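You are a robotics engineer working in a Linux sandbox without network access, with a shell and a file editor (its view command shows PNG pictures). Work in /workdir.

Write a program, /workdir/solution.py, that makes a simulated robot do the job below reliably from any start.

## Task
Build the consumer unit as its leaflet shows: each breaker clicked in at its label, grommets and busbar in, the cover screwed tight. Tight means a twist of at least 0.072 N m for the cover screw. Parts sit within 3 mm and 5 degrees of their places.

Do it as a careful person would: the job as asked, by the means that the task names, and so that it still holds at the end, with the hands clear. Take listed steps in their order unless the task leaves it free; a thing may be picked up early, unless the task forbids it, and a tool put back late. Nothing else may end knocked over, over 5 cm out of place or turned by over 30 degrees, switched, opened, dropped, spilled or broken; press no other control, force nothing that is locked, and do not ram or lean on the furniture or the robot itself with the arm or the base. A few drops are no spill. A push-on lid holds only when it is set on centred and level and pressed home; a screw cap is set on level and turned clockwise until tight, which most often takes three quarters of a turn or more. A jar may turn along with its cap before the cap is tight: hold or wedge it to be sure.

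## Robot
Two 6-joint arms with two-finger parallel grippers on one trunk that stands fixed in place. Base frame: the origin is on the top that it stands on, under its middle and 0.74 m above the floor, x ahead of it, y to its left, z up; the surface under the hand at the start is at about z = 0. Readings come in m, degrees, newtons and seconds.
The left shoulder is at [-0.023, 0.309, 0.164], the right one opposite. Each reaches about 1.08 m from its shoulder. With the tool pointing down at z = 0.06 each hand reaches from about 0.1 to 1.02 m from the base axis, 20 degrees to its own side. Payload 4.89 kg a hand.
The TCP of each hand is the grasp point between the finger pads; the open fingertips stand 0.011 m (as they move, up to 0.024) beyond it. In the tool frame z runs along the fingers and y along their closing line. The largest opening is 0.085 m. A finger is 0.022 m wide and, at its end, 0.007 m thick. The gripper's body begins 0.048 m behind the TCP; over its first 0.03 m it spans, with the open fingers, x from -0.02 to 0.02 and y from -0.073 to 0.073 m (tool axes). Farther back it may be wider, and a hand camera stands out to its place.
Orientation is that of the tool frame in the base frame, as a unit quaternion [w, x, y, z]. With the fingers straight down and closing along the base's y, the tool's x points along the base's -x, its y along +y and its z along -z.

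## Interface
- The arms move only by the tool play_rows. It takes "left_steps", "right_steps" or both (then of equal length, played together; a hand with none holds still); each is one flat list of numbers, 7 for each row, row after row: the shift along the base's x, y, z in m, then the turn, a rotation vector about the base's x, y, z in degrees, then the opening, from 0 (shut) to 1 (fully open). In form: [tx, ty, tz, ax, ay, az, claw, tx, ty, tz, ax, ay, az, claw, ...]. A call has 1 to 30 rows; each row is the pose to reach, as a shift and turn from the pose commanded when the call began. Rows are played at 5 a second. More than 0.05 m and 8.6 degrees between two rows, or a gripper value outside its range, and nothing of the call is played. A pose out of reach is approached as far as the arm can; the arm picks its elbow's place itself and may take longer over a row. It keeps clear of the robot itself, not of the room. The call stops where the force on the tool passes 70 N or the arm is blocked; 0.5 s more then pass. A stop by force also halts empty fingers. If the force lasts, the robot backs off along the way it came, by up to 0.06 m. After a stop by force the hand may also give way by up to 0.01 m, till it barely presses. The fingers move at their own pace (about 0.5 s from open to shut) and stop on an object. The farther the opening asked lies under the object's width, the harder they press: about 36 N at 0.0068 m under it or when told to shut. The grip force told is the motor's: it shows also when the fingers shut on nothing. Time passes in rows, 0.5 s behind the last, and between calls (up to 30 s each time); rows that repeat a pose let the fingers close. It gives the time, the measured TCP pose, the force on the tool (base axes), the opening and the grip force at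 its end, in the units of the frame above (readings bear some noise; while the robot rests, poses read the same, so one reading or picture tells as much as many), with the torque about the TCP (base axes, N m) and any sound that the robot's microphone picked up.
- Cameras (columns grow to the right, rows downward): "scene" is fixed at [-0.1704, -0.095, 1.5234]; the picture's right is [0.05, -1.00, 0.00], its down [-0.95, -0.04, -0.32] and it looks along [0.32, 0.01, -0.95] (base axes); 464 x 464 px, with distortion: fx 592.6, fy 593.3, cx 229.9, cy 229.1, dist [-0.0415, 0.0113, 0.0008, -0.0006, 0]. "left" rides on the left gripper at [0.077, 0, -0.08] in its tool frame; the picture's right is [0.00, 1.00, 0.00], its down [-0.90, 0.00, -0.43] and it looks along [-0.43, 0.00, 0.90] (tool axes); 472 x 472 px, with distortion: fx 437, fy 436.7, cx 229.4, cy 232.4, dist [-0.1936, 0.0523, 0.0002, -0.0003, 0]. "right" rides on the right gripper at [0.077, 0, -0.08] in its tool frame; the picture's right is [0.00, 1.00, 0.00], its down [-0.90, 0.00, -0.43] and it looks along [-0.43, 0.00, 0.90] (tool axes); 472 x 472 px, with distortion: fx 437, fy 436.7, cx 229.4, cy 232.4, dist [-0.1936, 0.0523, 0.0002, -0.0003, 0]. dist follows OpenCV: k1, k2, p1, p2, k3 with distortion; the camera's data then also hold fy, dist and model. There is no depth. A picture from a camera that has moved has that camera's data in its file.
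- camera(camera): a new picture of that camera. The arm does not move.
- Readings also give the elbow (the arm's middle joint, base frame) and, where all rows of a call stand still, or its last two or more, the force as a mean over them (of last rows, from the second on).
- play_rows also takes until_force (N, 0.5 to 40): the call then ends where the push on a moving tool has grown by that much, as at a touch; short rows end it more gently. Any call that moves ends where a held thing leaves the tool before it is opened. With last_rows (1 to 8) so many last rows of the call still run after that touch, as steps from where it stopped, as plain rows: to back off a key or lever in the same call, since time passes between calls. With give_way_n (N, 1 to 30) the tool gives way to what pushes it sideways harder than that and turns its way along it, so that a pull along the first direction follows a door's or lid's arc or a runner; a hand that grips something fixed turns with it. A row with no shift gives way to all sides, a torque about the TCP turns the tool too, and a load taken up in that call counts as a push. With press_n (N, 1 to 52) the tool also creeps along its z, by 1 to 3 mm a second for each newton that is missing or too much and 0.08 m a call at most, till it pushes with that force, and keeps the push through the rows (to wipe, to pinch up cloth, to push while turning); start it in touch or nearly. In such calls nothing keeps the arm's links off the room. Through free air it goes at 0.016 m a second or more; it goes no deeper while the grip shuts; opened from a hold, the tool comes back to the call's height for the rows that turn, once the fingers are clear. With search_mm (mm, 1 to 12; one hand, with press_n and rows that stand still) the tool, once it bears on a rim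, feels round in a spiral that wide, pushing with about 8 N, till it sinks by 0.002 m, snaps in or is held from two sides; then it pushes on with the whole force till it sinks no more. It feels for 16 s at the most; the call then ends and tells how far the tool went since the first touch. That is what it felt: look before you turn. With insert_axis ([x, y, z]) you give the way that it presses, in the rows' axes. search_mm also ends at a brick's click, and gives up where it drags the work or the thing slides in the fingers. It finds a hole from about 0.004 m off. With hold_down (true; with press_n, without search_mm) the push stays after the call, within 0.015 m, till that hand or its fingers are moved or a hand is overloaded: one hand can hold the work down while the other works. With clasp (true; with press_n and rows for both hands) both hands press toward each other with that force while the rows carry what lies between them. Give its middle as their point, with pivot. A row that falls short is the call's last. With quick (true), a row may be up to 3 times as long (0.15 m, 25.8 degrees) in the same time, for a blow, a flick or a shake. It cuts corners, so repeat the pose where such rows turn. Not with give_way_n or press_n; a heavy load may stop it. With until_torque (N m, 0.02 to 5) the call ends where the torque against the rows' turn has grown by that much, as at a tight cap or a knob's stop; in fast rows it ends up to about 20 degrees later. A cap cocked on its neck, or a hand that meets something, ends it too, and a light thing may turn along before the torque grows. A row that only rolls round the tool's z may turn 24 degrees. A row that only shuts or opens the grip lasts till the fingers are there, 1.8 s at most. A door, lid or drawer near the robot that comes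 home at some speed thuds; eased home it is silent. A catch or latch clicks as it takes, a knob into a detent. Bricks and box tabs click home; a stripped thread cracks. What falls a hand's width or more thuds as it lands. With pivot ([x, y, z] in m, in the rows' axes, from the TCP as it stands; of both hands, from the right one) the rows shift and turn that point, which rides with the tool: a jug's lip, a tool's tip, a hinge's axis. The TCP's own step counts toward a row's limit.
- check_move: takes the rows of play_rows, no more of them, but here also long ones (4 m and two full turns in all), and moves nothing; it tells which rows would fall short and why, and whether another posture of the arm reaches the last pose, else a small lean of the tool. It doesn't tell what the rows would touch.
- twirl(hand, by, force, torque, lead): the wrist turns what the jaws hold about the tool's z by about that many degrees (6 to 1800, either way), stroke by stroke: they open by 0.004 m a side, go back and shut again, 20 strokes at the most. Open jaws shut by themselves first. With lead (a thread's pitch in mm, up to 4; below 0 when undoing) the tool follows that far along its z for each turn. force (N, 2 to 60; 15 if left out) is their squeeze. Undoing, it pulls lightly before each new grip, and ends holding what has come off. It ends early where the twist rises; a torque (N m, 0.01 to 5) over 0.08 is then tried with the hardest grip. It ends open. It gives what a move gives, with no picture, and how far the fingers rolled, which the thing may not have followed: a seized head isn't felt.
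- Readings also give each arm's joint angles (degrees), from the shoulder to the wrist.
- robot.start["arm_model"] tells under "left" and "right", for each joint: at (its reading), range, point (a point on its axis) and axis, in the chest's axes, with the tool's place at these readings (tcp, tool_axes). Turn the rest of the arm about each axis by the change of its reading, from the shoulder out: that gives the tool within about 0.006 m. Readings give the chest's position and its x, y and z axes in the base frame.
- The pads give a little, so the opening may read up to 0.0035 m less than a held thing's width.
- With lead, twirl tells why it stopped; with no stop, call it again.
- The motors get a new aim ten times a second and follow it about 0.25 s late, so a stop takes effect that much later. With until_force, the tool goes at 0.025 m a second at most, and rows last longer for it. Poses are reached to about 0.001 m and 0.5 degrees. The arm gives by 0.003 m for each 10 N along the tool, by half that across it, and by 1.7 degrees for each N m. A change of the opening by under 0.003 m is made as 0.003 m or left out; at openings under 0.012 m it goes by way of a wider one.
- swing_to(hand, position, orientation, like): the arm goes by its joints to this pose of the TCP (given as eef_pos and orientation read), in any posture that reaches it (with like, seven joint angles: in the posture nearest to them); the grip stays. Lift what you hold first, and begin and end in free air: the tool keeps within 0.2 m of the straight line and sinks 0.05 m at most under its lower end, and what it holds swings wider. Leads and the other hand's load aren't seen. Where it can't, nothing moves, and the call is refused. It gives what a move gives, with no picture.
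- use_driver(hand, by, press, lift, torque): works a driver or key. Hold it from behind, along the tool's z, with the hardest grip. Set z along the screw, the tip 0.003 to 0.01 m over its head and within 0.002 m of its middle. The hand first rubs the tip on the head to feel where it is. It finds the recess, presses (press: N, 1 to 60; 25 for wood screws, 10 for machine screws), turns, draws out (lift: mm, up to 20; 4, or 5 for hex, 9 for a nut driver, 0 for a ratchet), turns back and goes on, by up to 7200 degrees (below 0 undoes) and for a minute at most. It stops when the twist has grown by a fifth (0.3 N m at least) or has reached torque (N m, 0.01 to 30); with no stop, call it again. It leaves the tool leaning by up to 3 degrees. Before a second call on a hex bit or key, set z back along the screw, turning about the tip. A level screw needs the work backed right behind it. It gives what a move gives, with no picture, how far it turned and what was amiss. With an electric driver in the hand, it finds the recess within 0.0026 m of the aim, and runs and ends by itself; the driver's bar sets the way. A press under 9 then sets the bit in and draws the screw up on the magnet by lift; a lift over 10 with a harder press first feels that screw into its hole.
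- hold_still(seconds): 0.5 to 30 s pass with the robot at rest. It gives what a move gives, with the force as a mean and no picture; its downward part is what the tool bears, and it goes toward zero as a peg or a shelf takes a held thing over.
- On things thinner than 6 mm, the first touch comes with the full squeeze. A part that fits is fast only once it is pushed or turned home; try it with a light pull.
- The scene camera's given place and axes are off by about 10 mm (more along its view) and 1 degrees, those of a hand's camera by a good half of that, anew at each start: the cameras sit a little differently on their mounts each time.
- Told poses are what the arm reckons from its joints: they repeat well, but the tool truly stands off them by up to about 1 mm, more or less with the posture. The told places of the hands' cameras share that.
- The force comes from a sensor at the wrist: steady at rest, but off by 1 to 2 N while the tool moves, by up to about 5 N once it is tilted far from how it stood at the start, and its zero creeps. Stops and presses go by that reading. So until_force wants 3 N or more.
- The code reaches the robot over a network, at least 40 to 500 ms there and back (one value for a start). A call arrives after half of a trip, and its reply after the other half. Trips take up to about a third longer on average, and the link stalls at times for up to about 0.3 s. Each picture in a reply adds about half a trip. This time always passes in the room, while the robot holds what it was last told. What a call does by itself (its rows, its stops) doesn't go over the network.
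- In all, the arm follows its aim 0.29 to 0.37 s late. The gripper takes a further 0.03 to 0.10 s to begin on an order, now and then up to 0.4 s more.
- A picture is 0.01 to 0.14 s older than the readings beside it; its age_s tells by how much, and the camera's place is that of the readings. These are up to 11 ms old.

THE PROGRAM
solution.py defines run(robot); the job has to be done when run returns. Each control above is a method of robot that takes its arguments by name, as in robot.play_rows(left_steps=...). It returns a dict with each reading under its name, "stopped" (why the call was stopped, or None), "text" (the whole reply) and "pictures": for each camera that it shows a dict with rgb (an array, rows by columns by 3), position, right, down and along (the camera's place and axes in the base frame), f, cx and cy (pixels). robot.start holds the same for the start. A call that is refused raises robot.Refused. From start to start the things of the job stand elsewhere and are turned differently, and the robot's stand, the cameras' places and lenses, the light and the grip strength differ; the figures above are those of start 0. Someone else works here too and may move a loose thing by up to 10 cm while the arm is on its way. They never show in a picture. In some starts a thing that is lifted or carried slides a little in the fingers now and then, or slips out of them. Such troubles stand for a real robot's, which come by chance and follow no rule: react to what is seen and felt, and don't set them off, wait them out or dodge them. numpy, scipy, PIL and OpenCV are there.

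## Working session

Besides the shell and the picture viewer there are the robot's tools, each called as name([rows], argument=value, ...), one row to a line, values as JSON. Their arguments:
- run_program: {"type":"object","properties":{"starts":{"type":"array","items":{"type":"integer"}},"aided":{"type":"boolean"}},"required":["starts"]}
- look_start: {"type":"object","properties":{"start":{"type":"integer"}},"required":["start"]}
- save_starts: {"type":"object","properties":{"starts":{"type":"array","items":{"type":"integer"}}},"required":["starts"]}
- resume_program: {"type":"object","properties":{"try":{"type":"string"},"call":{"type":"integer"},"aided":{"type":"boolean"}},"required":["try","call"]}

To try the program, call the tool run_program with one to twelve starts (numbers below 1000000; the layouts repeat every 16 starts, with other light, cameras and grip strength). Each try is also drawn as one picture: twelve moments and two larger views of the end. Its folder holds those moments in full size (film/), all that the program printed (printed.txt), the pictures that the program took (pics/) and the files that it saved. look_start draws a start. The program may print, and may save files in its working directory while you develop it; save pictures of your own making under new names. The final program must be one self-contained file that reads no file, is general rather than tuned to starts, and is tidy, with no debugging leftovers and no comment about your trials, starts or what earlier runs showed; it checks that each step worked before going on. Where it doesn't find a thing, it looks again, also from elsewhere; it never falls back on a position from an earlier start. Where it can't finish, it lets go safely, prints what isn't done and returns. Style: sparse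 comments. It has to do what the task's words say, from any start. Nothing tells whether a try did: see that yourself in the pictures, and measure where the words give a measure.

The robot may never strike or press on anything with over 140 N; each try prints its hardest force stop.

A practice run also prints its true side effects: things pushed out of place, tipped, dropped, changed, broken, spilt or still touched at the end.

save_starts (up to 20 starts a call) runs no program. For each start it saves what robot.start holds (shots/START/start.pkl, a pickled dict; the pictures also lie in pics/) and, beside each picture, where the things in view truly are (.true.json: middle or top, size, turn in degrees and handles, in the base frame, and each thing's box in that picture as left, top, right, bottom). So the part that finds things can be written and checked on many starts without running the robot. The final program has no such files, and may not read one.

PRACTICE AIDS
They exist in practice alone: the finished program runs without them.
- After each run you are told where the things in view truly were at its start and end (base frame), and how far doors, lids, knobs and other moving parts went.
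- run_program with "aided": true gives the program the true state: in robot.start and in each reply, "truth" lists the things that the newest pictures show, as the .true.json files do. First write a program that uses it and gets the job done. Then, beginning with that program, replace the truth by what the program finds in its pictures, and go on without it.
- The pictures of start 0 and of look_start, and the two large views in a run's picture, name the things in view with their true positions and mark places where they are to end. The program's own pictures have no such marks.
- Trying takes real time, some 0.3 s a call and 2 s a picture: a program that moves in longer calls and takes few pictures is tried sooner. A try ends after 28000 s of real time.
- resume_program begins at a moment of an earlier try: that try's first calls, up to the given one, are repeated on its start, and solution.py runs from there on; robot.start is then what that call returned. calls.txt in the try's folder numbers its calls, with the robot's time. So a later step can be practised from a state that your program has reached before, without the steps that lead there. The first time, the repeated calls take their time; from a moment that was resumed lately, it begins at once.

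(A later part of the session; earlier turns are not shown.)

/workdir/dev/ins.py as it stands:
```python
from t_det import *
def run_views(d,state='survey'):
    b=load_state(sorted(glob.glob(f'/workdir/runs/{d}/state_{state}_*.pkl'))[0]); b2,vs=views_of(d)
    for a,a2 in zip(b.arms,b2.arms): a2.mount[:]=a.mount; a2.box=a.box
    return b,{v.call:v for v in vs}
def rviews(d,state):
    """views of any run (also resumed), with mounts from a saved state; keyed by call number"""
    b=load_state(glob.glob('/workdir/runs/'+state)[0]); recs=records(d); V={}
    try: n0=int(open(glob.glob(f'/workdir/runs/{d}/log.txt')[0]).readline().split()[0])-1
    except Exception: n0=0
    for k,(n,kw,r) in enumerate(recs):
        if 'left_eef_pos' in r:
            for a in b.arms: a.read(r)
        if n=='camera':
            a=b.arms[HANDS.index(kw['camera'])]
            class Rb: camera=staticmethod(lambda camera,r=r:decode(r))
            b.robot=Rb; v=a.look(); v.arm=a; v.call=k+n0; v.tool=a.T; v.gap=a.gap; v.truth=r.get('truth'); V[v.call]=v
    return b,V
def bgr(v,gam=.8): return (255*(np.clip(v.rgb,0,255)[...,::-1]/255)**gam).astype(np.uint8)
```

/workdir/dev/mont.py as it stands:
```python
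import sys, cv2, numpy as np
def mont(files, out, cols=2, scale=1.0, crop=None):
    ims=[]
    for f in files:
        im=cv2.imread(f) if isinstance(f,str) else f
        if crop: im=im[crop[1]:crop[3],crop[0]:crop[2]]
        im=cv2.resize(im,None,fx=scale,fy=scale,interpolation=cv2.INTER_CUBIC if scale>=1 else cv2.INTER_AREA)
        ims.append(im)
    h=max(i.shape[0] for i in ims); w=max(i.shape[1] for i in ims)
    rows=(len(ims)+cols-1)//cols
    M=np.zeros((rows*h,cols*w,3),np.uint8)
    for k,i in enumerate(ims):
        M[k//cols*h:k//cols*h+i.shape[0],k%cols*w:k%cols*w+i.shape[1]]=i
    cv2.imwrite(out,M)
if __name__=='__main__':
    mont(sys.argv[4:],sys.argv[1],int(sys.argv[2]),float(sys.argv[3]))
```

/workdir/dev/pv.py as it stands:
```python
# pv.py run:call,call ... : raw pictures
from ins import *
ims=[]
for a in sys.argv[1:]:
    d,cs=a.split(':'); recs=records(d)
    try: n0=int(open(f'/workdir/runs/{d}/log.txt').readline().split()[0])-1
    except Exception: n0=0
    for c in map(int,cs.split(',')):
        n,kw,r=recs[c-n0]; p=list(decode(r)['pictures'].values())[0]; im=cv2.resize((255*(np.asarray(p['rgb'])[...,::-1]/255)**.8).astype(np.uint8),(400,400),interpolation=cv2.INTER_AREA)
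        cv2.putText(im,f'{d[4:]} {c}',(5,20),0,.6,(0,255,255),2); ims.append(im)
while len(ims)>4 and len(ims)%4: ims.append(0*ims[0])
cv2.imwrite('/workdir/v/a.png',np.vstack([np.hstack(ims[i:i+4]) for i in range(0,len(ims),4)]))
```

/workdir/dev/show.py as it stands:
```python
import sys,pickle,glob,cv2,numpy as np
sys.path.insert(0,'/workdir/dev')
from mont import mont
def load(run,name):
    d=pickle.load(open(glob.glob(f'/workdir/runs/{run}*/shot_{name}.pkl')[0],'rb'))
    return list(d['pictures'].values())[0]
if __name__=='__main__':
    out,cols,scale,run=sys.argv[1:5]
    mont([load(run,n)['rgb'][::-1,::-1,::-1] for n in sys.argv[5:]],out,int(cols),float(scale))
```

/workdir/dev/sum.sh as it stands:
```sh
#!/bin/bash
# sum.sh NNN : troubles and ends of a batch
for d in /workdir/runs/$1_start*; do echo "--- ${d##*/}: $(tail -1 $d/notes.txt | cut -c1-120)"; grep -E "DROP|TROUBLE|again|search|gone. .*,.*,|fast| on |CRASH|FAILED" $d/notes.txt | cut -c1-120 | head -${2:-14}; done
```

run_program(starts=[48,49,50,51,52,53,54,56], aided=true)

```text
start 48: the program ran to its end; ended at 1633 s after 630 calls; force stops 0; side effects: none; picture: runs/033_start48/film.png
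truly, at the start (base frame, m): comb busbar middle [0.121, 0.03, 0.014], turned 97.0 degrees; cable grommet middle [0.248, 0.208, 0.015], turned -46.0 degrees; cable grommet middle [0.084, 0.134, 0.015], turned -62.0 degrees; cable grommet middle [0.175, 0.102, 0.015], turned 36.0 degrees; consumer unit cover middle [0.376, 0.268, 0.013], turned -92.0 degrees; main switch middle [0.485, -0.407, 0.018], turned 166.0 degrees; earth leakage breaker middle [0.183, -0.152, 0.018], turned 86.0 degrees; oven breaker middle [0.184, -0.325, 0.041], turned -94.0 degrees; hob breaker middle [0.436, -0.18, 0.041], turned -83.0 degrees; socket breaker middle [0.371, -0.32, 0.041], turned -82.0 degrees; fan breaker middle [0.188, -0.236, 0.041], turned -96.0 degrees; lighting breaker middle [0.303, -0.24, 0.041], turned -104.0 degrees; blanking piece middle [0.235, -0.376, 0.036], turned -106.0 degrees; consumer unit leaflet middle [0.6, 0.086, 0.133], turned -86.0 degrees; electric cross screwdriver middle [0.492, -0.271, 0.159], turned -72.0 degrees; way bar (green end pushed in: it drives in; red: o middle [0.488, -0.273, 0.108], slid to 0.005 (shut -0.005, open 0.005)
truly, at the end (base frame, m): comb busbar middle [0.273, -0.062, 0.093], turned 22.0 degrees; cable grommet middle [0.429, -0.015, 0.067], turned 90.0 degrees; cable grommet middle [0.429, 0.045, 0.067], turned -90.0 degrees; cable grommet middle [0.429, -0.075, 0.067], turned -90.0 degrees; consumer unit cover middle [0.376, 0.268, 0.013], turned -92.0 degrees; main switch middle [0.355, 0.057, 0.058], turned -90.0 degrees; earth leakage breaker middle [0.355, 0.021, 0.058], turned -90.0 degrees; oven breaker middle [0.355, -0.006, 0.058], turned -90.0 degrees; hob breaker middle [0.355, -0.024, 0.058], turned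 -90.0 degrees; socket breaker middle [0.355, -0.042, 0.058], turned -90.0 degrees; fan breaker middle [0.355, -0.06, 0.058], turned -90.0 degrees; lighting breaker middle [0.355, -0.078, 0.058], turned -90.0 degrees; blanking piece middle [0.355, -0.096, 0.053], turned 91.0 degrees; cover screw middle [0.131, 0.235, 0.003], turned 109.0 degrees
truly, parts that move: way bar (green end pushed in: it drives in; red: o slides from -5 (shut) to 5 (open) mm: 5 at the start, 5 to 5 on the way, 5 at the end; electric cross screwdriver shaft turns from 0 (shut) to 360 (open) degrees: 0 at the start, 0 to 0 on the way, 0 at the end
FAILED busbar no hand can get at the busbar

start 49: the program ran to its end; ended at 889 s after 339 calls; force stops 0; side effects: none; picture: runs/033_start49/film.png
truly, at the start (base frame, m): comb busbar middle [0.121, -0.15, 0.014], turned -179.0 degrees; cable grommet middle [0.179, 0.254, 0.015], turned 123.0 degrees; cable grommet middle [0.244, 0.178, 0.015], turned -133.0 degrees; cable grommet middle [0.115, 0.008, 0.015], turned -24.0 degrees; consumer unit cover middle [0.375, 0.305, 0.013], turned -81.0 degrees; main switch middle [0.234, -0.488, 0.018], turned -167.0 degrees; earth leakage breaker middle [0.133, -0.244, 0.018], turned -26.0 degrees; oven breaker middle [0.25, -0.308, 0.041], turned -95.0 degrees; hob breaker middle [0.348, -0.188, 0.041], turned -95.0 degrees; socket breaker middle [0.386, -0.424, 0.041], turned -72.0 degrees; fan breaker middle [0.251, -0.236, 0.041], turned -92.0 degrees; lighting breaker middle [0.38, -0.294, 0.041], turned -63.0 degrees; blanking piece middle [0.26, -0.388, 0.036], turned -67.0 degrees; electric cross screwdriver middle [0.482, -0.302, 0.159], turned -85.0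 degrees; way bar (green end pushed in: it drives in; red: o middle [0.478, -0.302, 0.108], slid to 0.005 (shut -0.005, open 0.005); electric cross screwdriver shaft middle [0.483, -0.301, 0.055], turned to 0.0 degrees (shut 0.0, open 360.0)
truly, at the end (base frame, m): comb busbar middle [0.249, -0.083, 0.005], turned 88.0 degrees; cable grommet middle [0.429, -0.075, 0.067], turned -90.0 degrees; cable grommet middle [0.429, -0.015, 0.067], turned -90.0 degrees; cable grommet middle [0.429, 0.045, 0.067], turned -90.0 degrees; consumer unit cover middle [0.375, 0.305, 0.013], turned -81.0 degrees; main switch middle [0.355, 0.057, 0.058], turned -90.0 degrees; earth leakage breaker middle [0.355, 0.021, 0.058], turned -90.0 degrees; oven breaker middle [0.355, -0.006, 0.058], turned -90.0 degrees; hob breaker middle [0.355, -0.024, 0.058], turned -90.0 degrees; socket breaker middle [0.355, -0.042, 0.058], turned -90.0 degrees; fan breaker middle [0.355, -0.06, 0.058], turned -90.0 degrees; lighting breaker middle [0.355, -0.078, 0.058], turned -90.0 degrees; blanking piece middle [0.355, -0.096, 0.053], turned 90.0 degrees; cover screw middle [0.115, 0.228, 0.003], turned 162.0 degrees; cover screw middle [0.254, 0.265, 0.003], turned 82.0 degrees
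truly, parts that move: way bar (green end pushed in: it drives in; red: o slides from -5 (shut) to 5 (open) mm: 5 at the start, 5 to 5 on the way, 5 at the end; electric cross screwdriver shaft turns from 0 (shut) to 360 (open) degrees: 0 at the start, 0 to 0 on the way, 0 at the end
FAILED busbar no hand can get at the busbar

start 50: the program ran to its end; ended at 1368 s after 471 calls; force stops 0; side effects: none; picture: runs/033_start50/film.png
truly, at the start (base frame, m): comb busbar middle [0.132, 0.036, 0.014], turned 50.0 degrees; cable grommet middle [0.149, 0.242, 0.015], turned -23.0 degrees; cable grommet middle [0.21, 0.16, 0.023], turned -90.0 degrees; cable grommet middle [0.21, 0.1, 0.023], turned -90.0 degrees; consumer unit cover middle [0.361, 0.274, 0.013], turned -97.0 degrees; main switch middle [0.02, -0.166, 0.018], turned 127.0 degrees; oven breaker middle [0.223, -0.306, 0.041], turned -87.0 degrees; hob breaker middle [0.383, -0.212, 0.041], turned -89.0 degrees; socket breaker middle [0.376, -0.358, 0.041], turned -86.0 degrees; fan breaker middle [0.261, -0.24, 0.041], turned -82.0 degrees; lighting breaker middle [0.381, -0.29, 0.041], turned -66.0 degrees; consumer unit leaflet middle [0.579, 0.022, 0.133], turned -90.0 degrees; electric cross screwdriver middle [0.504, -0.285, 0.159], turned -108.0 degrees; way bar (green end pushed in: it drives in; red: o middle [0.5, -0.283, 0.108], slid to 0.005 (shut -0.005, open 0.005); tool block middle [0.505, -0.285, 0.035], turned -108.0 degrees
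truly, at the end (base frame, m): comb busbar middle [0.11, 0.067, 0.005], turned 36.0 degrees; consumer unit cover middle [0.361, 0.274, 0.013], turned -97.0 degrees; main switch middle [0.355, 0.057, 0.058], turned -90.0 degrees; cover screw middle [0.152, 0.346, 0.004], turned -137.0 degrees; cover screw middle [0.158, 0.182, 0.003], turned -68.0 degrees
truly, parts that move: way bar (green end pushed in: it drives in; red: o slides from -5 (shut) to 5 (open) mm: 5 at the start, 5 to 5 on the way, 5 at the end; electric cross screwdriver shaft turns from 0 (shut) to 360 (open) degrees: 0 at the start, 0 to 0 on the way, 0 at the end
FAILED blanking piece can't find the blanking piece

start 51: the program ran to its end; ended at 249 s after 94 calls; force stops 0; side effects: none; picture: runs/033_start51/film.png
truly, at the start (base frame, m): comb busbar middle [0.106, 0.051, 0.014], turned 134.0 degrees; cable grommet middle [0.262, 0.238, 0.015], turned 82.0 degrees; cable grommet middle [0.102, 0.137, 0.015], turned -57.0 degrees; cable grommet middle [0.246, 0.083, 0.015], turned 167.0 degrees; consumer unit cover middle [0.362, 0.369, 0.013], turned -89.0 degrees; main switch middle [0.228, -0.435, 0.018], turned -102.0 degrees; earth leakage breaker middle [0.135, -0.06, 0.018], turned 73.0 degrees; oven breaker middle [0.2, -0.149, 0.041], turned -107.0 degrees; hob breaker middle [0.369, -0.144, 0.041], turned -95.0 degrees; socket breaker middle [0.413, -0.27, 0.041], turned -114.0 degrees; fan breaker middle [0.229, -0.235, 0.041], turned -69.0 degrees; lighting breaker middle [0.332, -0.192, 0.041], turned -98.0 degrees; blanking piece middle [0.348, -0.353, 0.036], turned -69.0 degrees; electric cross screwdriver middle [0.532, -0.26, 0.159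], turned -65.0 degrees; consumer unit leaflet middle [0.593, 0.1, 0.133], turned -95.0 degrees; electric cross screwdriver shaft middle [0.533, -0.26, 0.055], turned to 0.0 degrees (shut 0.0, open 360.0)
truly, at the end (base frame, m): comb busbar middle [0.106, 0.051, 0.014], turned 134.0 degrees; cable grommet middle [0.379, -0.014, 0.03], turned 92.0 degrees; cable grommet middle [0.429, 0.095, 0.067], turned -90.0 degrees; cable grommet middle [0.246, 0.083, 0.015], turned 167.0 degrees; consumer unit cover middle [0.362, 0.369, 0.013], turned -89.0 degrees; main switch middle [0.228, -0.435, 0.018], turned -102.0 degrees; earth leakage breaker middle [0.135, -0.06, 0.018], turned 73.0 degrees; oven breaker middle [0.2, -0.149, 0.041], turned -107.0 degrees; hob breaker middle [0.369, -0.144, 0.041], turned -95.0 degrees; socket breaker middle [0.413, -0.27, 0.041], turned -114.0 degrees; fan breaker middle [0.229, -0.235, 0.041], turned -69.0 degrees; lighting breaker middle [0.332, -0.192, 0.041], turned -98.0 degrees; blanking piece middle [0.348, -0.353, 0.036], turned -69.0 degrees; cover screw middle [0.081, 0.198, 0.003], turned -128.0 degrees
truly, parts that move: electric cross screwdriver shaft turns from 0 (shut) to 360 (open) degrees: 0 at the start, 0 to 0 on the way, 0 at the end; way bar (green end pushed in: it drives in; red: o slides from -5 (shut) to 5 (open) mm: 5 at the start, 5 to 5 on the way, 5 at the end
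FAILED grommet 2 no hand can get at the grommet

start 52: the program ran to its end; ended at 1857 s after 668 calls; force stops 0; side effects: none; picture: runs/033_start52/film.png
truly, at the start (base frame, m): comb busbar middle [0.161, -0.038, 0.014], turned -83.0 degrees; cable grommet middle [0.145, 0.254, 0.015], turned 129.0 degrees; cable grommet middle [0.094, 0.112, 0.015], turned 75.0 degrees; cable grommet middle [0.098, 0.013, 0.015], turned -172.0 degrees; consumer unit cover middle [0.35, 0.3, 0.013], turned -106.0 degrees; main switch middle [0.347, -0.442, 0.018], turned -132.0 degrees; earth leakage breaker middle [0.092, -0.128, 0.018], turned 18.0 degrees; oven breaker middle [0.21, -0.208, 0.041], turned -71.0 degrees; hob breaker middle [0.44, -0.195, 0.041], turned -103.0 degrees; socket breaker middle [0.366, -0.362, 0.041], turned -111.0 degrees; fan breaker middle [0.219, -0.307, 0.041], turned -93.0 degrees; lighting breaker middle [0.336, -0.225, 0.041], turned -94.0 degrees; electric cross screwdriver middle [0.502, -0.294, 0.159], turned -80.0 degrees; consumer unit leaflet middle [0.614, 0.016, 0.133], turned -92.0 degrees; tool block middle [0.503, -0.293, 0.035], turned -80.0 degrees
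truly, at the end (base frame, m): consumer unit cover middle [0.355, -0.015, 0.09], turned -90.0 degrees; main switch middle [0.355, 0.057, 0.058], turned -90.0 degrees; earth leakage breaker middle [0.355, 0.021, 0.058], turned -90.0 degrees; oven breaker middle [0.355, -0.006, 0.058], turned -90.0 degrees; hob breaker middle [0.355, -0.024, 0.058], turned -90.0 degrees; socket breaker middle [0.355, -0.042, 0.058], turned -90.0 degrees; fan breaker middle [0.355, -0.06, 0.058], turned -90.0 degrees; lighting breaker middle [0.355, -0.078, 0.058], turned -90.0 degrees; blanking piece middle [0.355, -0.096, 0.053], turned 90.0 degrees; cover screw middle [0.355, -0.119, 0.081], turned 170.0 degrees
truly, parts that move: electric cross screwdriver shaft turns from 0 (shut) to 360 (open) degrees: 0 at the start, -4623.5 to 0 on the way, -4623.5 at the end; way bar (green end pushed in: it drives in; red: o slides from -5 (shut) to 5 (open) mm: 5 at the start, 5 to 5 on the way, 5 at the end

start 53: the program ran to its end; ended at 1756 s after 647 calls; force stops 0; side effects: none; picture: runs/033_start53/film.png
truly, at the start (base frame, m): comb busbar middle [0.128, -0.077, 0.014], turned 109.0 degrees; cable grommet middle [0.129, 0.079, 0.015], turned 105.0 degrees; cable grommet middle [0.261, 0.14, 0.015], turned 22.0 degrees; cable grommet middle [0.178, 0.1, 0.015], turned -120.0 degrees; consumer unit cover middle [0.346, 0.303, 0.013], turned 106.0 degrees; main switch middle [0.446, -0.407, 0.018], turned 55.0 degrees; earth leakage breaker middle [0.159, -0.204, 0.018], turned -20.0 degrees; oven breaker middle [0.321, -0.326, 0.041], turned -88.0 degrees; hob breaker middle [0.285, -0.198, 0.041], turned -77.0 degrees; socket breaker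 middle [0.286, -0.407, 0.041], turned -103.0 degrees; fan breaker middle [0.256, -0.252, 0.041], turned -80.0 degrees; lighting breaker middle [0.415, -0.193, 0.041], turned -108.0 degrees; blanking piece middle [0.19, -0.322, 0.036], turned -114.0 degrees; electric cross screwdriver middle [0.522, -0.266, 0.159], turned -94.0 degrees; way bar (green end pushed in: it drives in; red: o middle [0.518, -0.266, 0.108], slid to 0.005 (shut -0.005, open 0.005); consumer unit leaflet middle [0.57, 0.082, 0.133], turned -88.0 degrees
truly, at the end (base frame, m): comb busbar middle [0.32, -0.033, 0.068], turned -90.0 degrees; cable grommet middle [0.429, -0.015, 0.067], turned 90.0 degrees; cable grommet middle [0.429, 0.045, 0.067], turned 90.0 degrees; cable grommet middle [0.429, -0.075, 0.067], turned 90.0 degrees; consumer unit cover middle [0.346, 0.303, 0.013], turned 106.0 degrees; main switch middle [0.355, 0.057, 0.058], turned -90.0 degrees; earth leakage breaker middle [0.355, 0.021, 0.058], turned -90.0 degrees; oven breaker middle [0.355, -0.006, 0.058], turned -90.0 degrees; hob breaker middle [0.355, -0.024, 0.058], turned -89.0 degrees; socket breaker middle [0.355, -0.042, 0.058], turned -90.0 degrees; fan breaker middle [0.355, -0.06, 0.058], turned -90.0 degrees; lighting breaker middle [0.355, -0.078, 0.058], turned -90.0 degrees; blanking piece middle [0.355, -0.096, 0.053], turned 90.0 degrees
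truly, parts that move: way bar (green end pushed in: it drives in; red: o slides from -5 (shut) to 5 (open) mm: 5 at the start, 5 to 5 on the way, 5 at the end; electric cross screwdriver shaft turns from 0 (shut) to 360 (open) degrees: 0 at the start, 0 to 0 on the way, 0 at the end
FAILED busbar no hand can get at the busbar

start 54: the program ran to its end; ended at 651 s after 245 calls; force stops 0; side effects: none; picture: runs/033_start54/film.png
truly, at the start (base frame, m): comb busbar middle [0.12, -0.012, 0.014], turned 89.0 degrees; cable grommet middle [0.142, 0.229, 0.015], turned 0.0 degrees; cable grommet middle [0.327, 0.149, 0.015], turned 155.0 degrees; cable grommet middle [0.174, 0.061, 0.015], turned -52.0 degrees; consumer unit cover middle [0.36, 0.301, 0.013], turned 86.0 degrees; main switch middle [0.508, -0.409, 0.018], turned -46.0 degrees; earth leakage breaker middle [0.117, -0.177, 0.018], turned 95.0 degrees; oven breaker middle [0.377, -0.308, 0.041], turned -97.0 degrees; hob breaker middle [0.366, -0.209, 0.041], turned -107.0 degrees; socket breaker middle [0.379, -0.36, 0.041], turned -96.0 degrees; fan breaker middle [0.175, -0.275, 0.041], turned -84.0 degrees; lighting breaker middle [0.259, -0.211, 0.041], turned -85.0 degrees; blanking piece middle [0.255, -0.369, 0.036], turned -103.0 degrees; cover screw middle [0.164, 0.397, 0.003], turned 156.0 degrees; electric cross screwdriver middle [0.531, -0.278, 0.159], turned -89.0 degrees; way bar (green end pushed in: it drives in; red: o middle [0.526, -0.278, 0.108], slid to 0.005 (shut -0.005, open 0.005)
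truly, at the end (base frame, m): comb busbar middle [0.12, -0.012, 0.014], turned 89.0 degrees; cable grommet middle [0.429, -0.074, 0.067], turned 90.0 degrees; cable grommet middle [0.327, 0.149, 0.015], turned 155.0 degrees; cable grommet middle [0.379, 0.054, 0.025], turned -19.0 degrees; consumer unit cover middle [0.36, 0.301, 0.013], turned 86.0 degrees; main switch middle [0.508, -0.409, 0.018], turned -46.0 degrees; earth leakage breaker middle [0.117, -0.177, 0.018], turned 95.0 degrees; oven breaker middle [0.377, -0.308, 0.041], turned -97.0 degrees; hob breaker middle [0.366, -0.209, 0.041], turned -107.0 degrees; socket breaker middle [0.379, -0.36, 0.041], turned -96.0 degrees; fan breaker middle [0.175, -0.275, 0.041], turned -84.0 degrees; lighting breaker middle [0.259, -0.211, 0.041], turned -85.0 degrees; blanking piece middle [0.255, -0.369, 0.036], turned -103.0 degrees; cover screw middle [0.164, 0.397, 0.003], turned 156.0 degrees; cover screw middle [0.087, 0.272, 0.003], turned -74.0 degrees
truly, parts that move: way bar (green end pushed in: it drives in; red: o slides from -5 (shut) to 5 (open) mm: 5 at the start, 5 to 5 on the way, 5 at the end; electric cross screwdriver shaft turns from 0 (shut) to 360 (open) degrees: 0 at the start, 0 to 0 on the way, 0 at the end
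FAILED grommet 2 no hand can get at the grommet

start 56: the program ran to its end; ended at 1059 s after 426 calls; force stops 0; side effects: none; picture: runs/033_start56/film.png
truly, at the start (base frame, m): comb busbar middle [0.142, 0.056, 0.005], turned -109.0 degrees; cable grommet middle [0.034, 0.186, 0.015], turned -106.0 degrees; cable grommet middle [0.067, 0.109, 0.015], turned 120.0 degrees; cable grommet middle [0.139, 0.123, 0.015], turned -154.0 degrees; consumer unit cover middle [0.376, 0.305, 0.013], turned -92.0 degrees; main switch middle [0.214, -0.086, 0.018], turned -108.0 degrees; earth leakage breaker middle [0.208, -0.171, 0.018], turned 128.0 degrees; oven breaker middle [0.203, -0.263, 0.041], turned -91.0 degrees; hob breaker middle [0.411, -0.154, 0.041], turned -85.0 degrees; socket breaker middle [0.294, -0.364, 0.041], turned -66.0 degrees; fan breaker middle [0.233, -0.223, 0.041], turned -98.0 degrees; lighting breaker middle [0.389, -0.23, 0.041], turned -78.0 degrees; blanking piece middle [0.18, -0.316, 0.036], turned -85.0 degrees; electric cross screwdriver middle [0.515, -0.219, 0.159], turned -91.0 degrees; consumer unit leaflet middle [0.603, 0.146, 0.133], turned -95.0 degrees; way bar (green end pushed in: it drives in; red: o middle [0.51, -0.219, 0.108], slid to 0.005 (shut -0.005, open 0.005)
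truly, at the end (base frame, m): comb busbar middle [0.314, -0.013, 0.079], turned -172.0 degrees; cable grommet middle [0.429, -0.025, 0.067], turned -90.0 degrees; cable grommet middle [0.429, 0.095, 0.067], turned 90.0 degrees; cable grommet middle [0.429, 0.035, 0.067], turned -89.0 degrees; consumer unit cover middle [0.376, 0.305, 0.013], turned -92.0 degrees; main switch middle [0.355, 0.107, 0.058], turned -90.0 degrees; earth leakage breaker middle [0.355, 0.071, 0.058], turned -90.0 degrees; oven breaker middle [0.355, 0.044, 0.058], turned -90.0 degrees; hob breaker middle [0.355, 0.026, 0.058], turned -90.0 degrees; socket breaker middle [0.355, 0.008, 0.058], turned -90.0 degrees; fan breaker middle [0.355, -0.01, 0.058], turned -90.0 degrees; lighting breaker middle [0.355, -0.028, 0.058], turned -90.0 degrees; blanking piece middle [0.355, -0.046, 0.053], turned 90.0 degrees; cover screw middle [0.132, 0.289, 0.004], turned 148.0 degrees; cover screw middle [0.175, 0.241, 0.004], turned 69.0 degrees
truly, parts that move: way bar (green end pushed in: it drives in; red: o slides from -5 (shut) to 5 (open) mm: 5 at the start, 5 to 5 on the way, 5 at the end; electric cross screwdriver shaft turns from 0 (shut) to 360 (open) degrees: 0 at the start, 0 to 0 on the way, 0 at the end
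FAILED busbar no hand can get at the busbar
```

```bash
cd /workdir; dev/sum.sh 033 24 | grep -v -E "^[0-9]+ (on|search \[)"
```

```text
--- 033_start48: 629 == FAILED busbar no hand can get at the busbar
64 TROUBLE stopped in row 3 (left hand): the force on the tool changed by as much as was asked; the c
94 TROUBLE the grommet slipped
101 search 3 [] [0.25, 0.21, 0.01] [-0.0, 0.01, 1.0]
125 TROUBLE the grommet slipped
132 search 3 [] [0.14, 0.11, 0.01] [-0.0, -1.0, -0.0]
177 TROUBLE the grommet won't go in
223 TROUBLE the grommet won't go in
258 TROUBLE the grommet slipped
265 search 3 [] [-0.01, 0.16, 0.01] [0.0, -0.0, 1.0]
335 TROUBLE the earth leakage breaker slipped
342 search 3 [] [0.18, -0.16, 0.02] [1.0, -0.01, -0.0]
414 DROP hob breaker [97.1, 53.6, 112.7]
416 TROUBLE the hob breaker slipped
422 search 3 ['hob breaker'] [0.44, -0.13, 0.04] [-0.0, 0.0, 1.0]
428 search 6 [] [0.39, -0.11, 0.09] [0.01, 0.85, 0.53]
469 DROP socket breaker [170.0, 34.6, 139.4]
471 TROUBLE the socket breaker slipped
477 search 3 [] [0.39, -0.19, 0.04] [-0.0, -0.01, 1.0]
504 DROP fan breaker [46.2, 0.2, 73.6]
506 TROUBLE the fan breaker slipped
--- 033_start49: 338 == FAILED busbar no hand can get at the busbar
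330 DROP busbar [54.5, -107.8, 127.7]
332 TROUBLE the busbar slipped
338 search 3 [] [0.25, -0.08, 0.0] [0.0, 1.0, 0.0]
338 == FAILED busbar no hand can get at the busbar
--- 033_start50: 469 == FAILED blanking piece can't find the blanking piece
107 TROUBLE the main switch has moved
114 search 3 [] [0.05, -0.25, 0.02] [1.0, -0.0, -0.0]
137 DROP main switch [39.2, -92.1, 157.5]
139 TROUBLE the main switch slipped
145 gone? busbar [0.26, 0.21, 0.0]
145 search 3 [] [0.14, -0.02, 0.02] [1.0, -0.0, -0.0]
258 DROP socket breaker [119.9, 35.5, 119.5]
260 TROUBLE the socket breaker slipped
266 search 3 [] [0.39, -0.22, 0.01] [-1.0, 0.0, 0.0]
344 DROP lighting breaker [64.1, 0.8, 91.2]
346 TROUBLE the lighting breaker slipped
353 search 3 ['lighting breaker'] [0.36, -0.08, 0.13] [-0.03, 0.0, 1.0]
360 gone? busbar [0.25, 0.4, 0.4, 0.0]
360 search 6 ['busbar'] [0.35, -0.08, 0.06] [-0.0, 0.0, 1.0]
366 search 9 [] [0.35, -0.08, 0.06] [-0.0, 0.0, 1.0]
390 DROP blanking piece [80.7, 0.2, 55.5]
392 TROUBLE the blanking piece slipped
399 search 3 ['blanking piece'] [0.36, -0.09, 0.09] [-0.02, 0.02, 1.0]
405 search 6 ['blanking piece'] [0.51, -0.08, 0.06] [-0.47, -0.87, 0.11]
411 search 9 ['blanking piece'] [0.51, -0.1, 0.07] [0.51, -0.02, 0.86]
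441 search 14 ['blanking piece'] [0.65, 0.52, 0.04] [-0.0, 1.0, -0.0]
469 search 26 ['blanking piece'] [0.65, 0.45, 0.04] [-0.0, 1.0, -0.0]
469 == FAILED blanking piece can't find the blanking piece
--- 033_start51: 93 == FAILED grommet 2 no hand can get at the grommet
78 DROP grommet [-95.1, 20.5, 138.9]
80 TROUBLE the grommet slipped
86 search 3 ['grommet'] [0.21, 0.15, 0.03] [0.1, -0.14, 0.98]
93 search 6 [] [0.53, 0.22, 0.04] [-0.16, -0.55, 0.82]
93 == FAILED grommet 2 no hand can get at the grommet
--- 033_start52: 666 == DONE 1850 1120 176 370
287 DROP lighting breaker [105.2, 1.1, 116.2]
289 TROUBLE the lighting breaker slipped
295 search 3 ['lighting breaker'] [0.25, -0.06, 0.04] [-0.01, 1.0, 0.0]
301 search 6 [] [0.32, -0.08, 0.08] [0.47, 0.86, 0.17]
375 DROP busbar [13.9, -134.2, 113.8]
377 TROUBLE the busbar slipped
383 search 3 ['busbar'] [0.21, 0.18, 0.02] [-0.15, 0.03, 0.99]
389 search 6 [] [0.21, 0.19, 0.02] [-0.07, 0.03, 1.0]
396 TROUBLE the busbar has moved
403 search 3 [] [0.21, -0.02, 0.02] [-0.02, 0.01, 1.0]
407 TROUBLE the busbar has moved
414 search 3 [] [0.21, 0.19, 0.02] [0.09, -0.03, 1.0]
417 TROUBLE the busbar has moved
424 search 3 ['busbar'] [0.21, 0.2, 0.02] [0.04, 0.08, 1.0]
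430 search 6 [] [0.21, -0.02, 0.02] [0.02, 0.02, 1.0]
433 TROUBLE the busbar has moved
440 search 3 [] [0.21, 0.18, 0.02] [-0.1, 0.01, 0.99]
443 TROUBLE the busbar has moved
450 search 3 [] [0.21, -0.02, 0.02] [0.12, 0.01, 0.99]
453 TROUBLE the busbar has moved
460 search 3 [] [0.21, -0.02, 0.02] [-0.0, 0.18, 0.98]
465 TROUBLE the busbar has moved
472 search 3 [] [0.25, -0.02, 0.0] [0.0, 1.0, 0.0]
--- 033_start53: 646 == FAILED busbar no hand can get at the busbar
254 DROP hob breaker [10.8, -0.6, 74.1]
256 TROUBLE the hob breaker slipped
263 search 3 ['hob breaker'] [0.36, -0.02, 0.12] [-0.01, 0.03, 1.0]
269 search 6 ['hob breaker'] [0.51, -0.05, 0.07] [-0.5, 0.01, 0.86]
275 search 9 [] [0.36, -0.02, 0.06] [-0.01, 0.0, 1.0]
294 DROP socket breaker [130.6, 26.1, 133.0]
296 TROUBLE the socket breaker slipped
302 search 3 ['socket breaker'] [0.48, -0.19, 0.04] [-0.0, 1.0, -0.0]
309 search 6 [] [0.38, -0.14, 0.05] [-0.0, 0.0, 1.0]
354 DROP lighting breaker [65.3, -1.3, 58.2]
356 TROUBLE the lighting breaker slipped
363 search 3 ['lighting breaker'] [0.35, -0.08, 0.1] [-0.05, 0.02, 1.0]
369 search 6 [] [0.34, -0.08, 0.06] [-0.0, 0.13, 0.99]
421 DROP busbar [18.7, -35.5, 77.9]
423 TROUBLE the busbar slipped
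430 search 3 ['busbar'] [0.21, -0.02, 0.02] [0.0, -0.18, 0.98]
437 search 6 [] [0.21, 0.19, 0.02] [0.03, 0.12, 0.99]
445 TROUBLE the fingers missed the busbar
452 search 3 ['busbar'] [0.21, 0.19, 0.02] [0.01, -0.01, 1.0]
459 search 6 ['busbar'] [0.21, -0.02, 0.01] [-0.01, 0.28, 0.96]
465 search 9 [] [0.21, -0.02, 0.01] [-0.0, 0.31, 0.95]
473 TROUBLE the fingers missed the busbar
480 search 3 [] [0.21, 0.19, 0.02] [-0.16, 0.01, 0.99]
483 TROUBLE the busbar has moved
--- 033_start54: 243 == FAILED grommet 2 no hand can get at the grommet
80 DROP grommet [-50.2, 7.9, 116.8]
82 TROUBLE the grommet slipped
88 search 3 [] [0.21, 0.16, 0.02] [-0.05, 0.18, -0.98]
91 TROUBLE the grommet has moved
98 search 3 ['grommet'] [0.21, 0.1, 0.03] [-0.03, -0.21, 0.98]
105 search 6 ['grommet'] [0.12, -0.02, 0.02] [-1.0, -0.0, 0.0]
111 search 9 ['grommet'] [0.12, -0.02, 0.02] [-1.0, -0.0, -0.0]
141 search 14 [] [0.21, -0.06, 0.03] [-0.04, 0.1, -0.99]
146 TROUBLE the grommet has moved
153 search 3 ['grommet'] [0.21, 0.1, 0.02] [0.02, 0.09, 1.0]
160 search 6 [] [0.21, 0.22, 0.02] [0.31, 0.12, 0.94]
164 TROUBLE the grommet has moved
171 search 3 ['grommet'] [0.21, -0.0, 0.02] [0.01, -0.03, 1.0]
177 search 6 [] [0.21, 0.11, 0.01] [-0.07, -1.0, -0.01]
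186 TROUBLE stopped in row 2 (left hand): the force on the tool changed by as much as was asked; the c
196 search 3 [] [0.21, 0.11, 0.01] [-0.25, 0.97, -0.0]
202 TROUBLE the grommet has moved
209 search 3 [] [0.21, 0.11, 0.01] [0.12, 0.99, 0.01]
211 TROUBLE the grommet has moved
218 search 3 [] [0.21, 0.11, 0.01] [-0.22, -0.97, -0.09]
229 TROUBLE the grommet slipped
230 again the grommet slipped
236 search 3 ['grommet'] [0.21, -0.0, 0.03] [0.01, 0.02, 1.0]
243 search 6 [] [0.38, 0.05, 0.02] [0.11, 0.98, 0.15]
--- 033_start56: 425 == FAILED busbar no hand can get at the busbar
161 DROP earth leakage breaker [-32.9, 0.6, 59.9]
163 TROUBLE the earth leakage breaker slipped
170 search 3 ['earth leakage breaker'] [0.36, 0.07, 0.1] [0.0, -0.02, 1.0]
176 search 6 [] [0.35, 0.07, 0.06] [-0.0, -0.0, 1.0]
196 DROP oven breaker [58.3, -9.5, 119.7]
198 TROUBLE the oven breaker slipped
204 search 3 ['oven breaker'] [0.43, -0.11, 0.04] [-0.0, 1.0, -0.0]
211 search 6 [] [0.33, -0.02, 0.06] [-0.0, 0.12, 0.99]
345 DROP busbar [92.2, -51.3, 158.6]
347 TROUBLE the busbar slipped
353 search 3 [] [0.21, 0.03, 0.02] [0.0, -0.3, 0.95]
361 TROUBLE the fingers missed the busbar
368 search 3 ['busbar'] [0.21, 0.03, 0.01] [0.01, -0.04, 1.0]
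375 search 6 ['busbar'] [0.21, 0.03, 0.01] [0.0, -0.13, 0.99]
381 search 9 [] [0.21, 0.03, 0.02] [-0.0, -0.17, 0.99]
389 TROUBLE the fingers missed the busbar
396 search 3 ['busbar'] [0.21, 0.03, 0.02] [0.01, 0.33, 0.94]
402 search 6 [] [0.21, 0.03, 0.01] [-0.03, -0.06, 1.0]
412 TROUBLE the fingers missed the busbar
419 search 3 ['busbar'] [0.21, 0.03, 0.02] [0.02, -0.29, 0.96]
425 search 6 [] [0.21, 0.03, 0.01] [-0.0, -0.14, 0.99]
425 == FAILED busbar no hand can get at the busbar
```

```bash
cd /workdir; export OMP_NUM_THREADS=1 OPENBLAS_NUM_THREADS=1; cat dev/lib.py | head -40; cat dev/t_f1.py; cd dev; python3 pv.py 033_start54:91,146,164,211
```

```text
import glob,pickle,sys,os
sys.path.insert(0,'/workdir/dev')
for f in sorted(glob.glob('/workdir/src/*.py')): exec(compile(open(f).read(),f,'exec'))
from mont import mont
from show import load
def draw(view,things,scale=3,reach=2,crop=True,others=(),gam=0.8,size=None):
    im=(255*(np.clip(view.rgb,0,255)[...,::-1]/255)**gam).astype(np.uint8)
    pts=[]
    for shape,T in things:
        e=Edges(shape,T,view,others)
        if len(e):
            e.search(T,reach); m,w,_,_=e.match(T,1.6); pts+=list(zip(e.uv,w/e.weight))
    o=np.zeros(2)
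    if crop and pts:
        U=np.array([p[0] for p in pts]); c=(U.min(0)+U.max(0))/2; h=(U.max(0)-U.min(0)).max()/2+12
        o=c-h; scale=(size or 450)/(2*h); n=int(size or 450)
    else: n=int(472*scale)
    im=cv2.warpAffine(im,np.array([[scale,0,-o[0]*scale],[0,scale,-o[1]*scale]]),(n,n),flags=cv2.INTER_CUBIC)
    for uv,w in pts: cv2.circle(im,tuple(int(x) for x in np.round((uv-o)*scale*16)),18,(0,int(255*min(1,2*w)),int(255*min(1,2-2*w))),-1,cv2.LINE_AA,4)
    return im
def note(*a): pass
from ins import *
import resource; resource.setrlimit(resource.RLIMIT_AS,(2500<<20,2500<<20))
np.set_printoptions(suppress=True,precision=3,linewidth=170)
d,state,c0,c1,name=sys.argv[1:6]
b,V=rviews(d,f'{d}/state_{state}*'); views=[v for c,v in V.items() if int(c0)<=c<=int(c1)]
part=b.named(name.replace('_',' '))[0]; known=b.besides(part)
t=time.time(); P,A=loose_edges(views,b.box.middle,0.2,known); print(len(views),len(P),time.time()-t)
F=fallen_poses(part.kind.plain,P,A); print(time.time()-t,len(F))
print([ (x['centre'],x['yaw'],x['tilt']) for v in views for x in v.truth if x['name']==part.name][:1])
res=[]
for vt,T in F[:16]:
    T2,s,c=fit(part.shape,T,views,LOOSE,reaches=(8,6,4,3,2,2),others=known); res.append((s,T2))
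    print('%.1f'%vt,carry(T,part.shape.centre),T[2,:3],'%.2f %d'%(s,c),carry(T2,part.shape.centre),T2[2,:3],Solids(known).gaps(moved(T2,part_balls(part.shape))).min())
print(time.time()-t)
T=max(res,key=lambda r:r[0])[1]
Q=carry(inv(b.box.T),P); im=np.full((900,1000,3),255,np.uint8)
for q in Q:
    col=cv2.applyColorMap(np.uint8([[min(255,q[2]*2500)]]),cv2.COLORMAP_JET)[0,0].tolist()
    cv2.circle(im,(int(500+q[0]*3000),int(300-q[1]*3000)),2,col,-1); cv2.circle(im,(int(500+q[0]*3000),int(890-q[2]*3000)),2,col,-1)
ims=[draw(v,[(part.shape,T)],others=known,size=300) for v in views[:6]]; ims=[cv2.resize(i,(300,300)) for i in ims]
while len(ims)<6: ims.append(0*ims[0])
cv2.imwrite('/workdir/v/a.png',np.hstack([im,np.vstack(ims[:3]),np.vstack(ims[3:])]))
```

View /workdir/v/a.png

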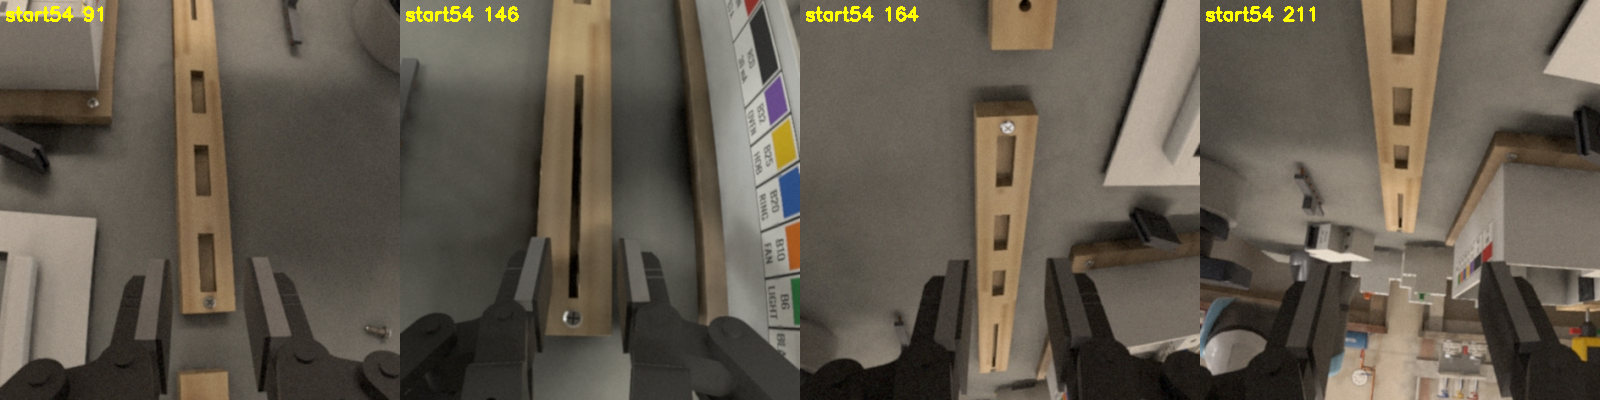

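```bash
cd /workdir; cat src/c_view.py
```

```text
# ---------------------------------------------------------------- pictures and pose fitting

class View:
    """One picture. mount is the correction of the told camera pose, shared by a hand's pictures."""

    def __init__(self, picture, mount, hides=()):
        self.rgb = cv2.GaussianBlur(np.asarray(picture["rgb"], np.float32), (0, 0), 0.6)
        self.f = np.array([picture["f"], picture.get("fy", picture["f"])])
        self.c = np.array([picture["cx"], picture["cy"]])
        self.dist = np.array(picture.get("dist", np.zeros(5)), float)
        u, _, vt = np.linalg.svd(np.c_[picture["right"], picture["down"], picture["along"]])
        self.told = pose(picture["position"], u @ vt)
        self.mount, self.hides = mount, list(hides)
        self.size = np.array(self.rgb.shape[1::-1])
        slopes = np.linalg.norm(self.rgb[:, 2:] - self.rgb[:, :-2], axis=2) / 2
        self.grain = 0.4 + float(np.percentile(slopes, 35))

    @property
    def T(self):
        return self.told @ self.mount

    def project(self, points):
        T = self.T
        c = (points - T[:3, 3]) @ T[:3, :3]
        depth = np.maximum(c[..., 2], 1e-4)
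        x, y = np.clip(c[..., 0] / depth, -1.1, 1.1), np.clip(c[..., 1] / depth, -1.1, 1.1)
        k1, k2, p1, p2, k3 = self.dist
        r = x * x + y * y
        s = 1 + r * (k1 + r * (k2 + r * k3))
        bent = np.stack([x * s + 2 * p1 * x * y + p2 * (r + 2 * x * x),
                         y * s + 2 * p2 * x * y + p1 * (r + 2 * y * y)], -1)
        return bent * self.f + self.c

    def rays(self, uv):
        flat = cv2.undistortPoints(((uv - self.c) / self.f).reshape(-1, 1, 2), np.eye(3), self.dist).reshape(-1, 2)
        return unit(np.c_[flat, np.ones(len(flat))]) @ self.T[:3, :3].T

    def sample(self, uv):
        uv = np.asarray(uv, np.float32).reshape(len(uv), -1, 2)
        return cv2.remap(self.rgb, uv, None, cv2.INTER_LINEAR, borderMode=cv2.BORDER_REPLICATE)

    def frames(self, points):
        """Whether the patch that these points span reaches into the picture."""
        uv = self.project(points)
        return bool((uv.max(0) > 0).all() and (uv.min(0) < self.size).all())

    def sees(self, points, others=(), border=4):
        uv = self.project(points)
        free = ((uv > border) & (uv < self.size - 1 - border)).all(1)
        free[free] = in_sight(self.T[:3, 3], points[free], [*self.hides, *others])
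        return free


def in_sight(eye, points, things):
    free = np.ones(len(points), bool)
    for thing in things:
        if not free.any():
            break
        back = inv(thing.T)
        source = carry(back, eye)
        rays = carry(back, points[free]) - source
        radius = np.linalg.norm(thing.shape.bounds[1] - thing.shape.centre)
        if np.linalg.norm(np.cross(unit(rays), thing.shape.centre - source), axis=1).min() < radius:
            free[free] = thing.shape.cast(source, rays)[0] > 1 - 0.5 * MM / np.linalg.norm(rays, axis=1)
    return free


class Edges:
    """The edges of a shape that a view should show, and the steps in the picture near them."""

    def __init__(self, shape, T, view, others=()):
        self.view = view
        eye = carry(inv(T), view.T[:3, 3])
        P, along = shape.outline(eye)
        keep = view.sees(carry(T, P), others)
        P, along = P[keep], along[keep]
        across = np.cross(unit(P - eye), along)
        far = np.linalg.norm(P - eye, axis=1)
        keep = (shape.cast(eye, P - eye)[0] > 1 - 0.4 * MM / far) & (np.linalg.norm(across, axis=1) > 0.25)
        P, along = P[keep], along[keep]
        pixel = unit(across[keep]) * far[keep, None] / view.f[0]
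        pieces, faces = [], []
        for offset in (-2.2, -0.6, 0.6, 2.2):
            _, piece, axis = shape.cast(eye, P + offset * pixel - eye)
            pieces.append(piece)
            faces.append(np.where(piece < 0, -1, 3 * shape.paint[piece] + axis))
        lone = (faces[0] == faces[1]) & (faces[2] == faces[3])
        change = (shape.colour[pieces[2]] - shape.colour[pieces[1]]) * ((pieces[1] >= 0) & (pieces[2] >= 0))[:, None]
        plain = faces[1] == faces[2]
        self.P, self.along, self.pixel = P[lone], along[lone], pixel[lone]
        self.change = (unit(change) * (np.linalg.norm(change, axis=1) > 150)[:, None])[lone]
        self.weight = np.where(plain, 0.4, 1.0)[lone]

    def __len__(self):
        return len(self.P)

    def search(self, T, reach):
        view, P = self.view, carry(T, self.P)
        self.uv = view.project(P)
        along = unit(view.project(carry(T, self.P + 0.2 * MM * self.along)) - self.uv)
        normal = np.c_[-along[:, 1], along[:, 0]]
        side = view.project(carry(T, self.P + self.pixel)) - self.uv
        self.normal = normal * np.where((normal * side).sum(1) < 0, -1, 1)[:, None]
        s = np.arange(-reach - 1.25, reach + 1.3, 0.5)
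        grid = self.uv[:, None] + s[:, None] * self.normal[:, None]
        profile = sum(view.sample(grid + k * along[:, None]) for k in (-1.2, 0, 1.2)) / 3
        slope = (profile[:, 3:] - profile[:, :-3]) / 1.5
        signed = np.maximum((slope * self.change[:, None]).sum(-1), 0)
        g = np.where(self.change.any(1)[:, None], signed, np.linalg.norm(slope, axis=-1))
        a, b, c = g[:, :-2], g[:, 1:-1], g[:, 2:]
        peak = (b >= a) & (b > c)
        self.at = s[2:-3] + 0.25 + 0.25 * (a - c) / np.where(peak, a - 2 * b + c, -np.inf)
        b = b * peak
        self.strength = b ** 2 / (b ** 2 + (2.5 * view.grain) ** 2 + 0.1 * b.max(1, keepdims=True) ** 2)
        return self

    def pin(self, T):
        """Keeps only the steps that lie on the edges in this pose."""
        self.search(T, 2)
        miss, good, _, _ = self.match(T, 1.6)
        self.at, self.strength = miss[:, None], (good / self.weight)[:, None]
        return self

    def match(self, T, width):
        """Misses in pixels, their weights, the points, and how the misses change as the points move."""
        P = carry(T, self.P)
        uv = self.view.project(P)
        miss = self.at - ((uv - self.uv) * self.normal).sum(1)[:, None]
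        good = self.strength / (1 + (miss / width) ** 2) ** 2
        n, best = np.arange(len(P)), good.argmax(1)
        slope = np.stack([((self.view.project(P + 1e-5 * e) - uv) * self.normal).sum(1) for e in (X, Y, Z)], 1)
        return miss[n, best], good[n, best] * self.weight, P, slope / 1e-5


def nudge(T, x, pivot, axes):
    R = from_rotvec(axes @ x[3:])
    return pose(pivot + R @ (T[:3, 3] - pivot) + axes @ x[:3], R @ T[:3, :3])


def twist_rows(P, slope, pivot, axes):
    return np.c_[slope @ axes, np.cross(P - pivot, slope) @ axes]


def spread(mm, deg):
    return np.r_[np.multiply(mm, MM), np.radians(deg)]


ON_TABLE, TILTED = spread((20, 20, 1.0), (0.4, 0.4, 20)), spread((8, 8, 5), (8, 8, 8))


def fit(shape, T0, views, sigma=ON_TABLE, axes=np.eye(3), reaches=(6, 4, 2.5, 2), others=(), pivot=None, slack=0.7):
    """The pose near T0 at which the shape's edges lie on the pictures', the share that do, and their count.

    Each picture may have been taken some slack (mm) off its told place."""
    pivot = carry(T0, shape.centre) if pivot is None else pivot
    views = [v for v in views if v.frames(carry(T0, shape.corners))]
    sigma = np.r_[sigma, np.full(3 * len(views), slack * MM + 1e-6)]
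    x, T, seen = np.zeros(len(sigma)), T0, []

    def shown(i):
        return pose(x[6 + 3 * i:9 + 3 * i]) @ T

    for k, reach in enumerate(reaches):
        if k % 2 == 0:
            seen = [(i, e) for i, e in enumerate(Edges(shape, T, v, others) for v in views) if len(e)]
        for i, e in seen:
            e.search(shown(i), reach)
        for width in (0.8, 0.55, 0.4):
            H, b = np.diag(sigma ** -2.0), -x / sigma ** 2
            for i, e in seen:
                miss, w, P, slope = e.match(shown(i), width * reach)
                J, own = np.c_[twist_rows(P, slope, pivot + axes @ x[:3], axes), slope], np.r_[:6, 6 + 3 * i:9 + 3 * i]
                H[np.ix_(own, own)] += J.T @ (J * w[:, None])
                b[own] += J.T @ (miss * w)
            x = x + np.linalg.solve(H, b)
            T = nudge(T0, x[:6], pivot, axes)
    count = sum(e.weight.sum() for _, e in seen)
    return T, sum(e.match(shown(i), 1.6)[1].sum() for i, e in seen) / max(count, 1), count


def tones(shape, T, views, others=()):
    """The colour that each paint shows on the shape's upper faces, and what lies around it, per picture."""
    found = []
    for view in views:
        uv = view.project(carry(T, shape.corners))
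        low, high = np.maximum(uv.min(0) - 8, 2), np.minimum(uv.max(0) + 8, view.size - 3)
        if (high - low < 10).any():
            continue
        step = max(1, math.sqrt((high - low).prod() / 3000))
        uv = np.stack(np.meshgrid(*(np.arange(a, b, step) for a, b in zip(low, high))), -1).reshape(-1, 2)
        eye, rays = view.T[:3, 3], view.rays(uv)
        depth, piece, axis = shape.cast(carry(inv(T), eye), rays @ T[:3, :3])
        depth = np.where(piece < 0, np.linalg.norm(carry(T, shape.centre) - eye), depth)
        clear = view.sees(eye + rays * depth[:, None], others) & ((piece < 0) | (axis == np.abs(T[2, :3]).argmax()))
        colours, paint = view.sample(uv)[:, 0], np.where(piece < 0, -1, shape.paint[piece])
        names = [*PAINT, "around"]
        found.append({names[k]: np.median(colours[clear & (paint == k)], 0) + 1
                      for k in set(paint) if (clear & (paint == k)).sum() * step ** 2 >= 20})
    return found


def contrast(seen, a, b):
    """The log ratio of two paints' colours; None where no picture shows both."""
    ratios = [np.log(t[a] / t[b]) for t in seen if a in t and b in t]
    return np.median(ratios, 0) if ratios else None


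def tint(ratio):
    hue = ratio - ratio.mean()
    return np.r_[hue / max(0.3, np.linalg.norm(hue)), 0.5 * np.clip(ratio.mean(), -1.5, 0)]


def unlikeness(ratio, paint):
    """How far a colour, given as a log ratio to white, is from a paint."""
    if ratio is None:
        return 1.0
    return float(np.linalg.norm(tint(ratio) - tint(0.6 * np.log(np.divide(PAINT[paint], PAINT["white"])))))
```

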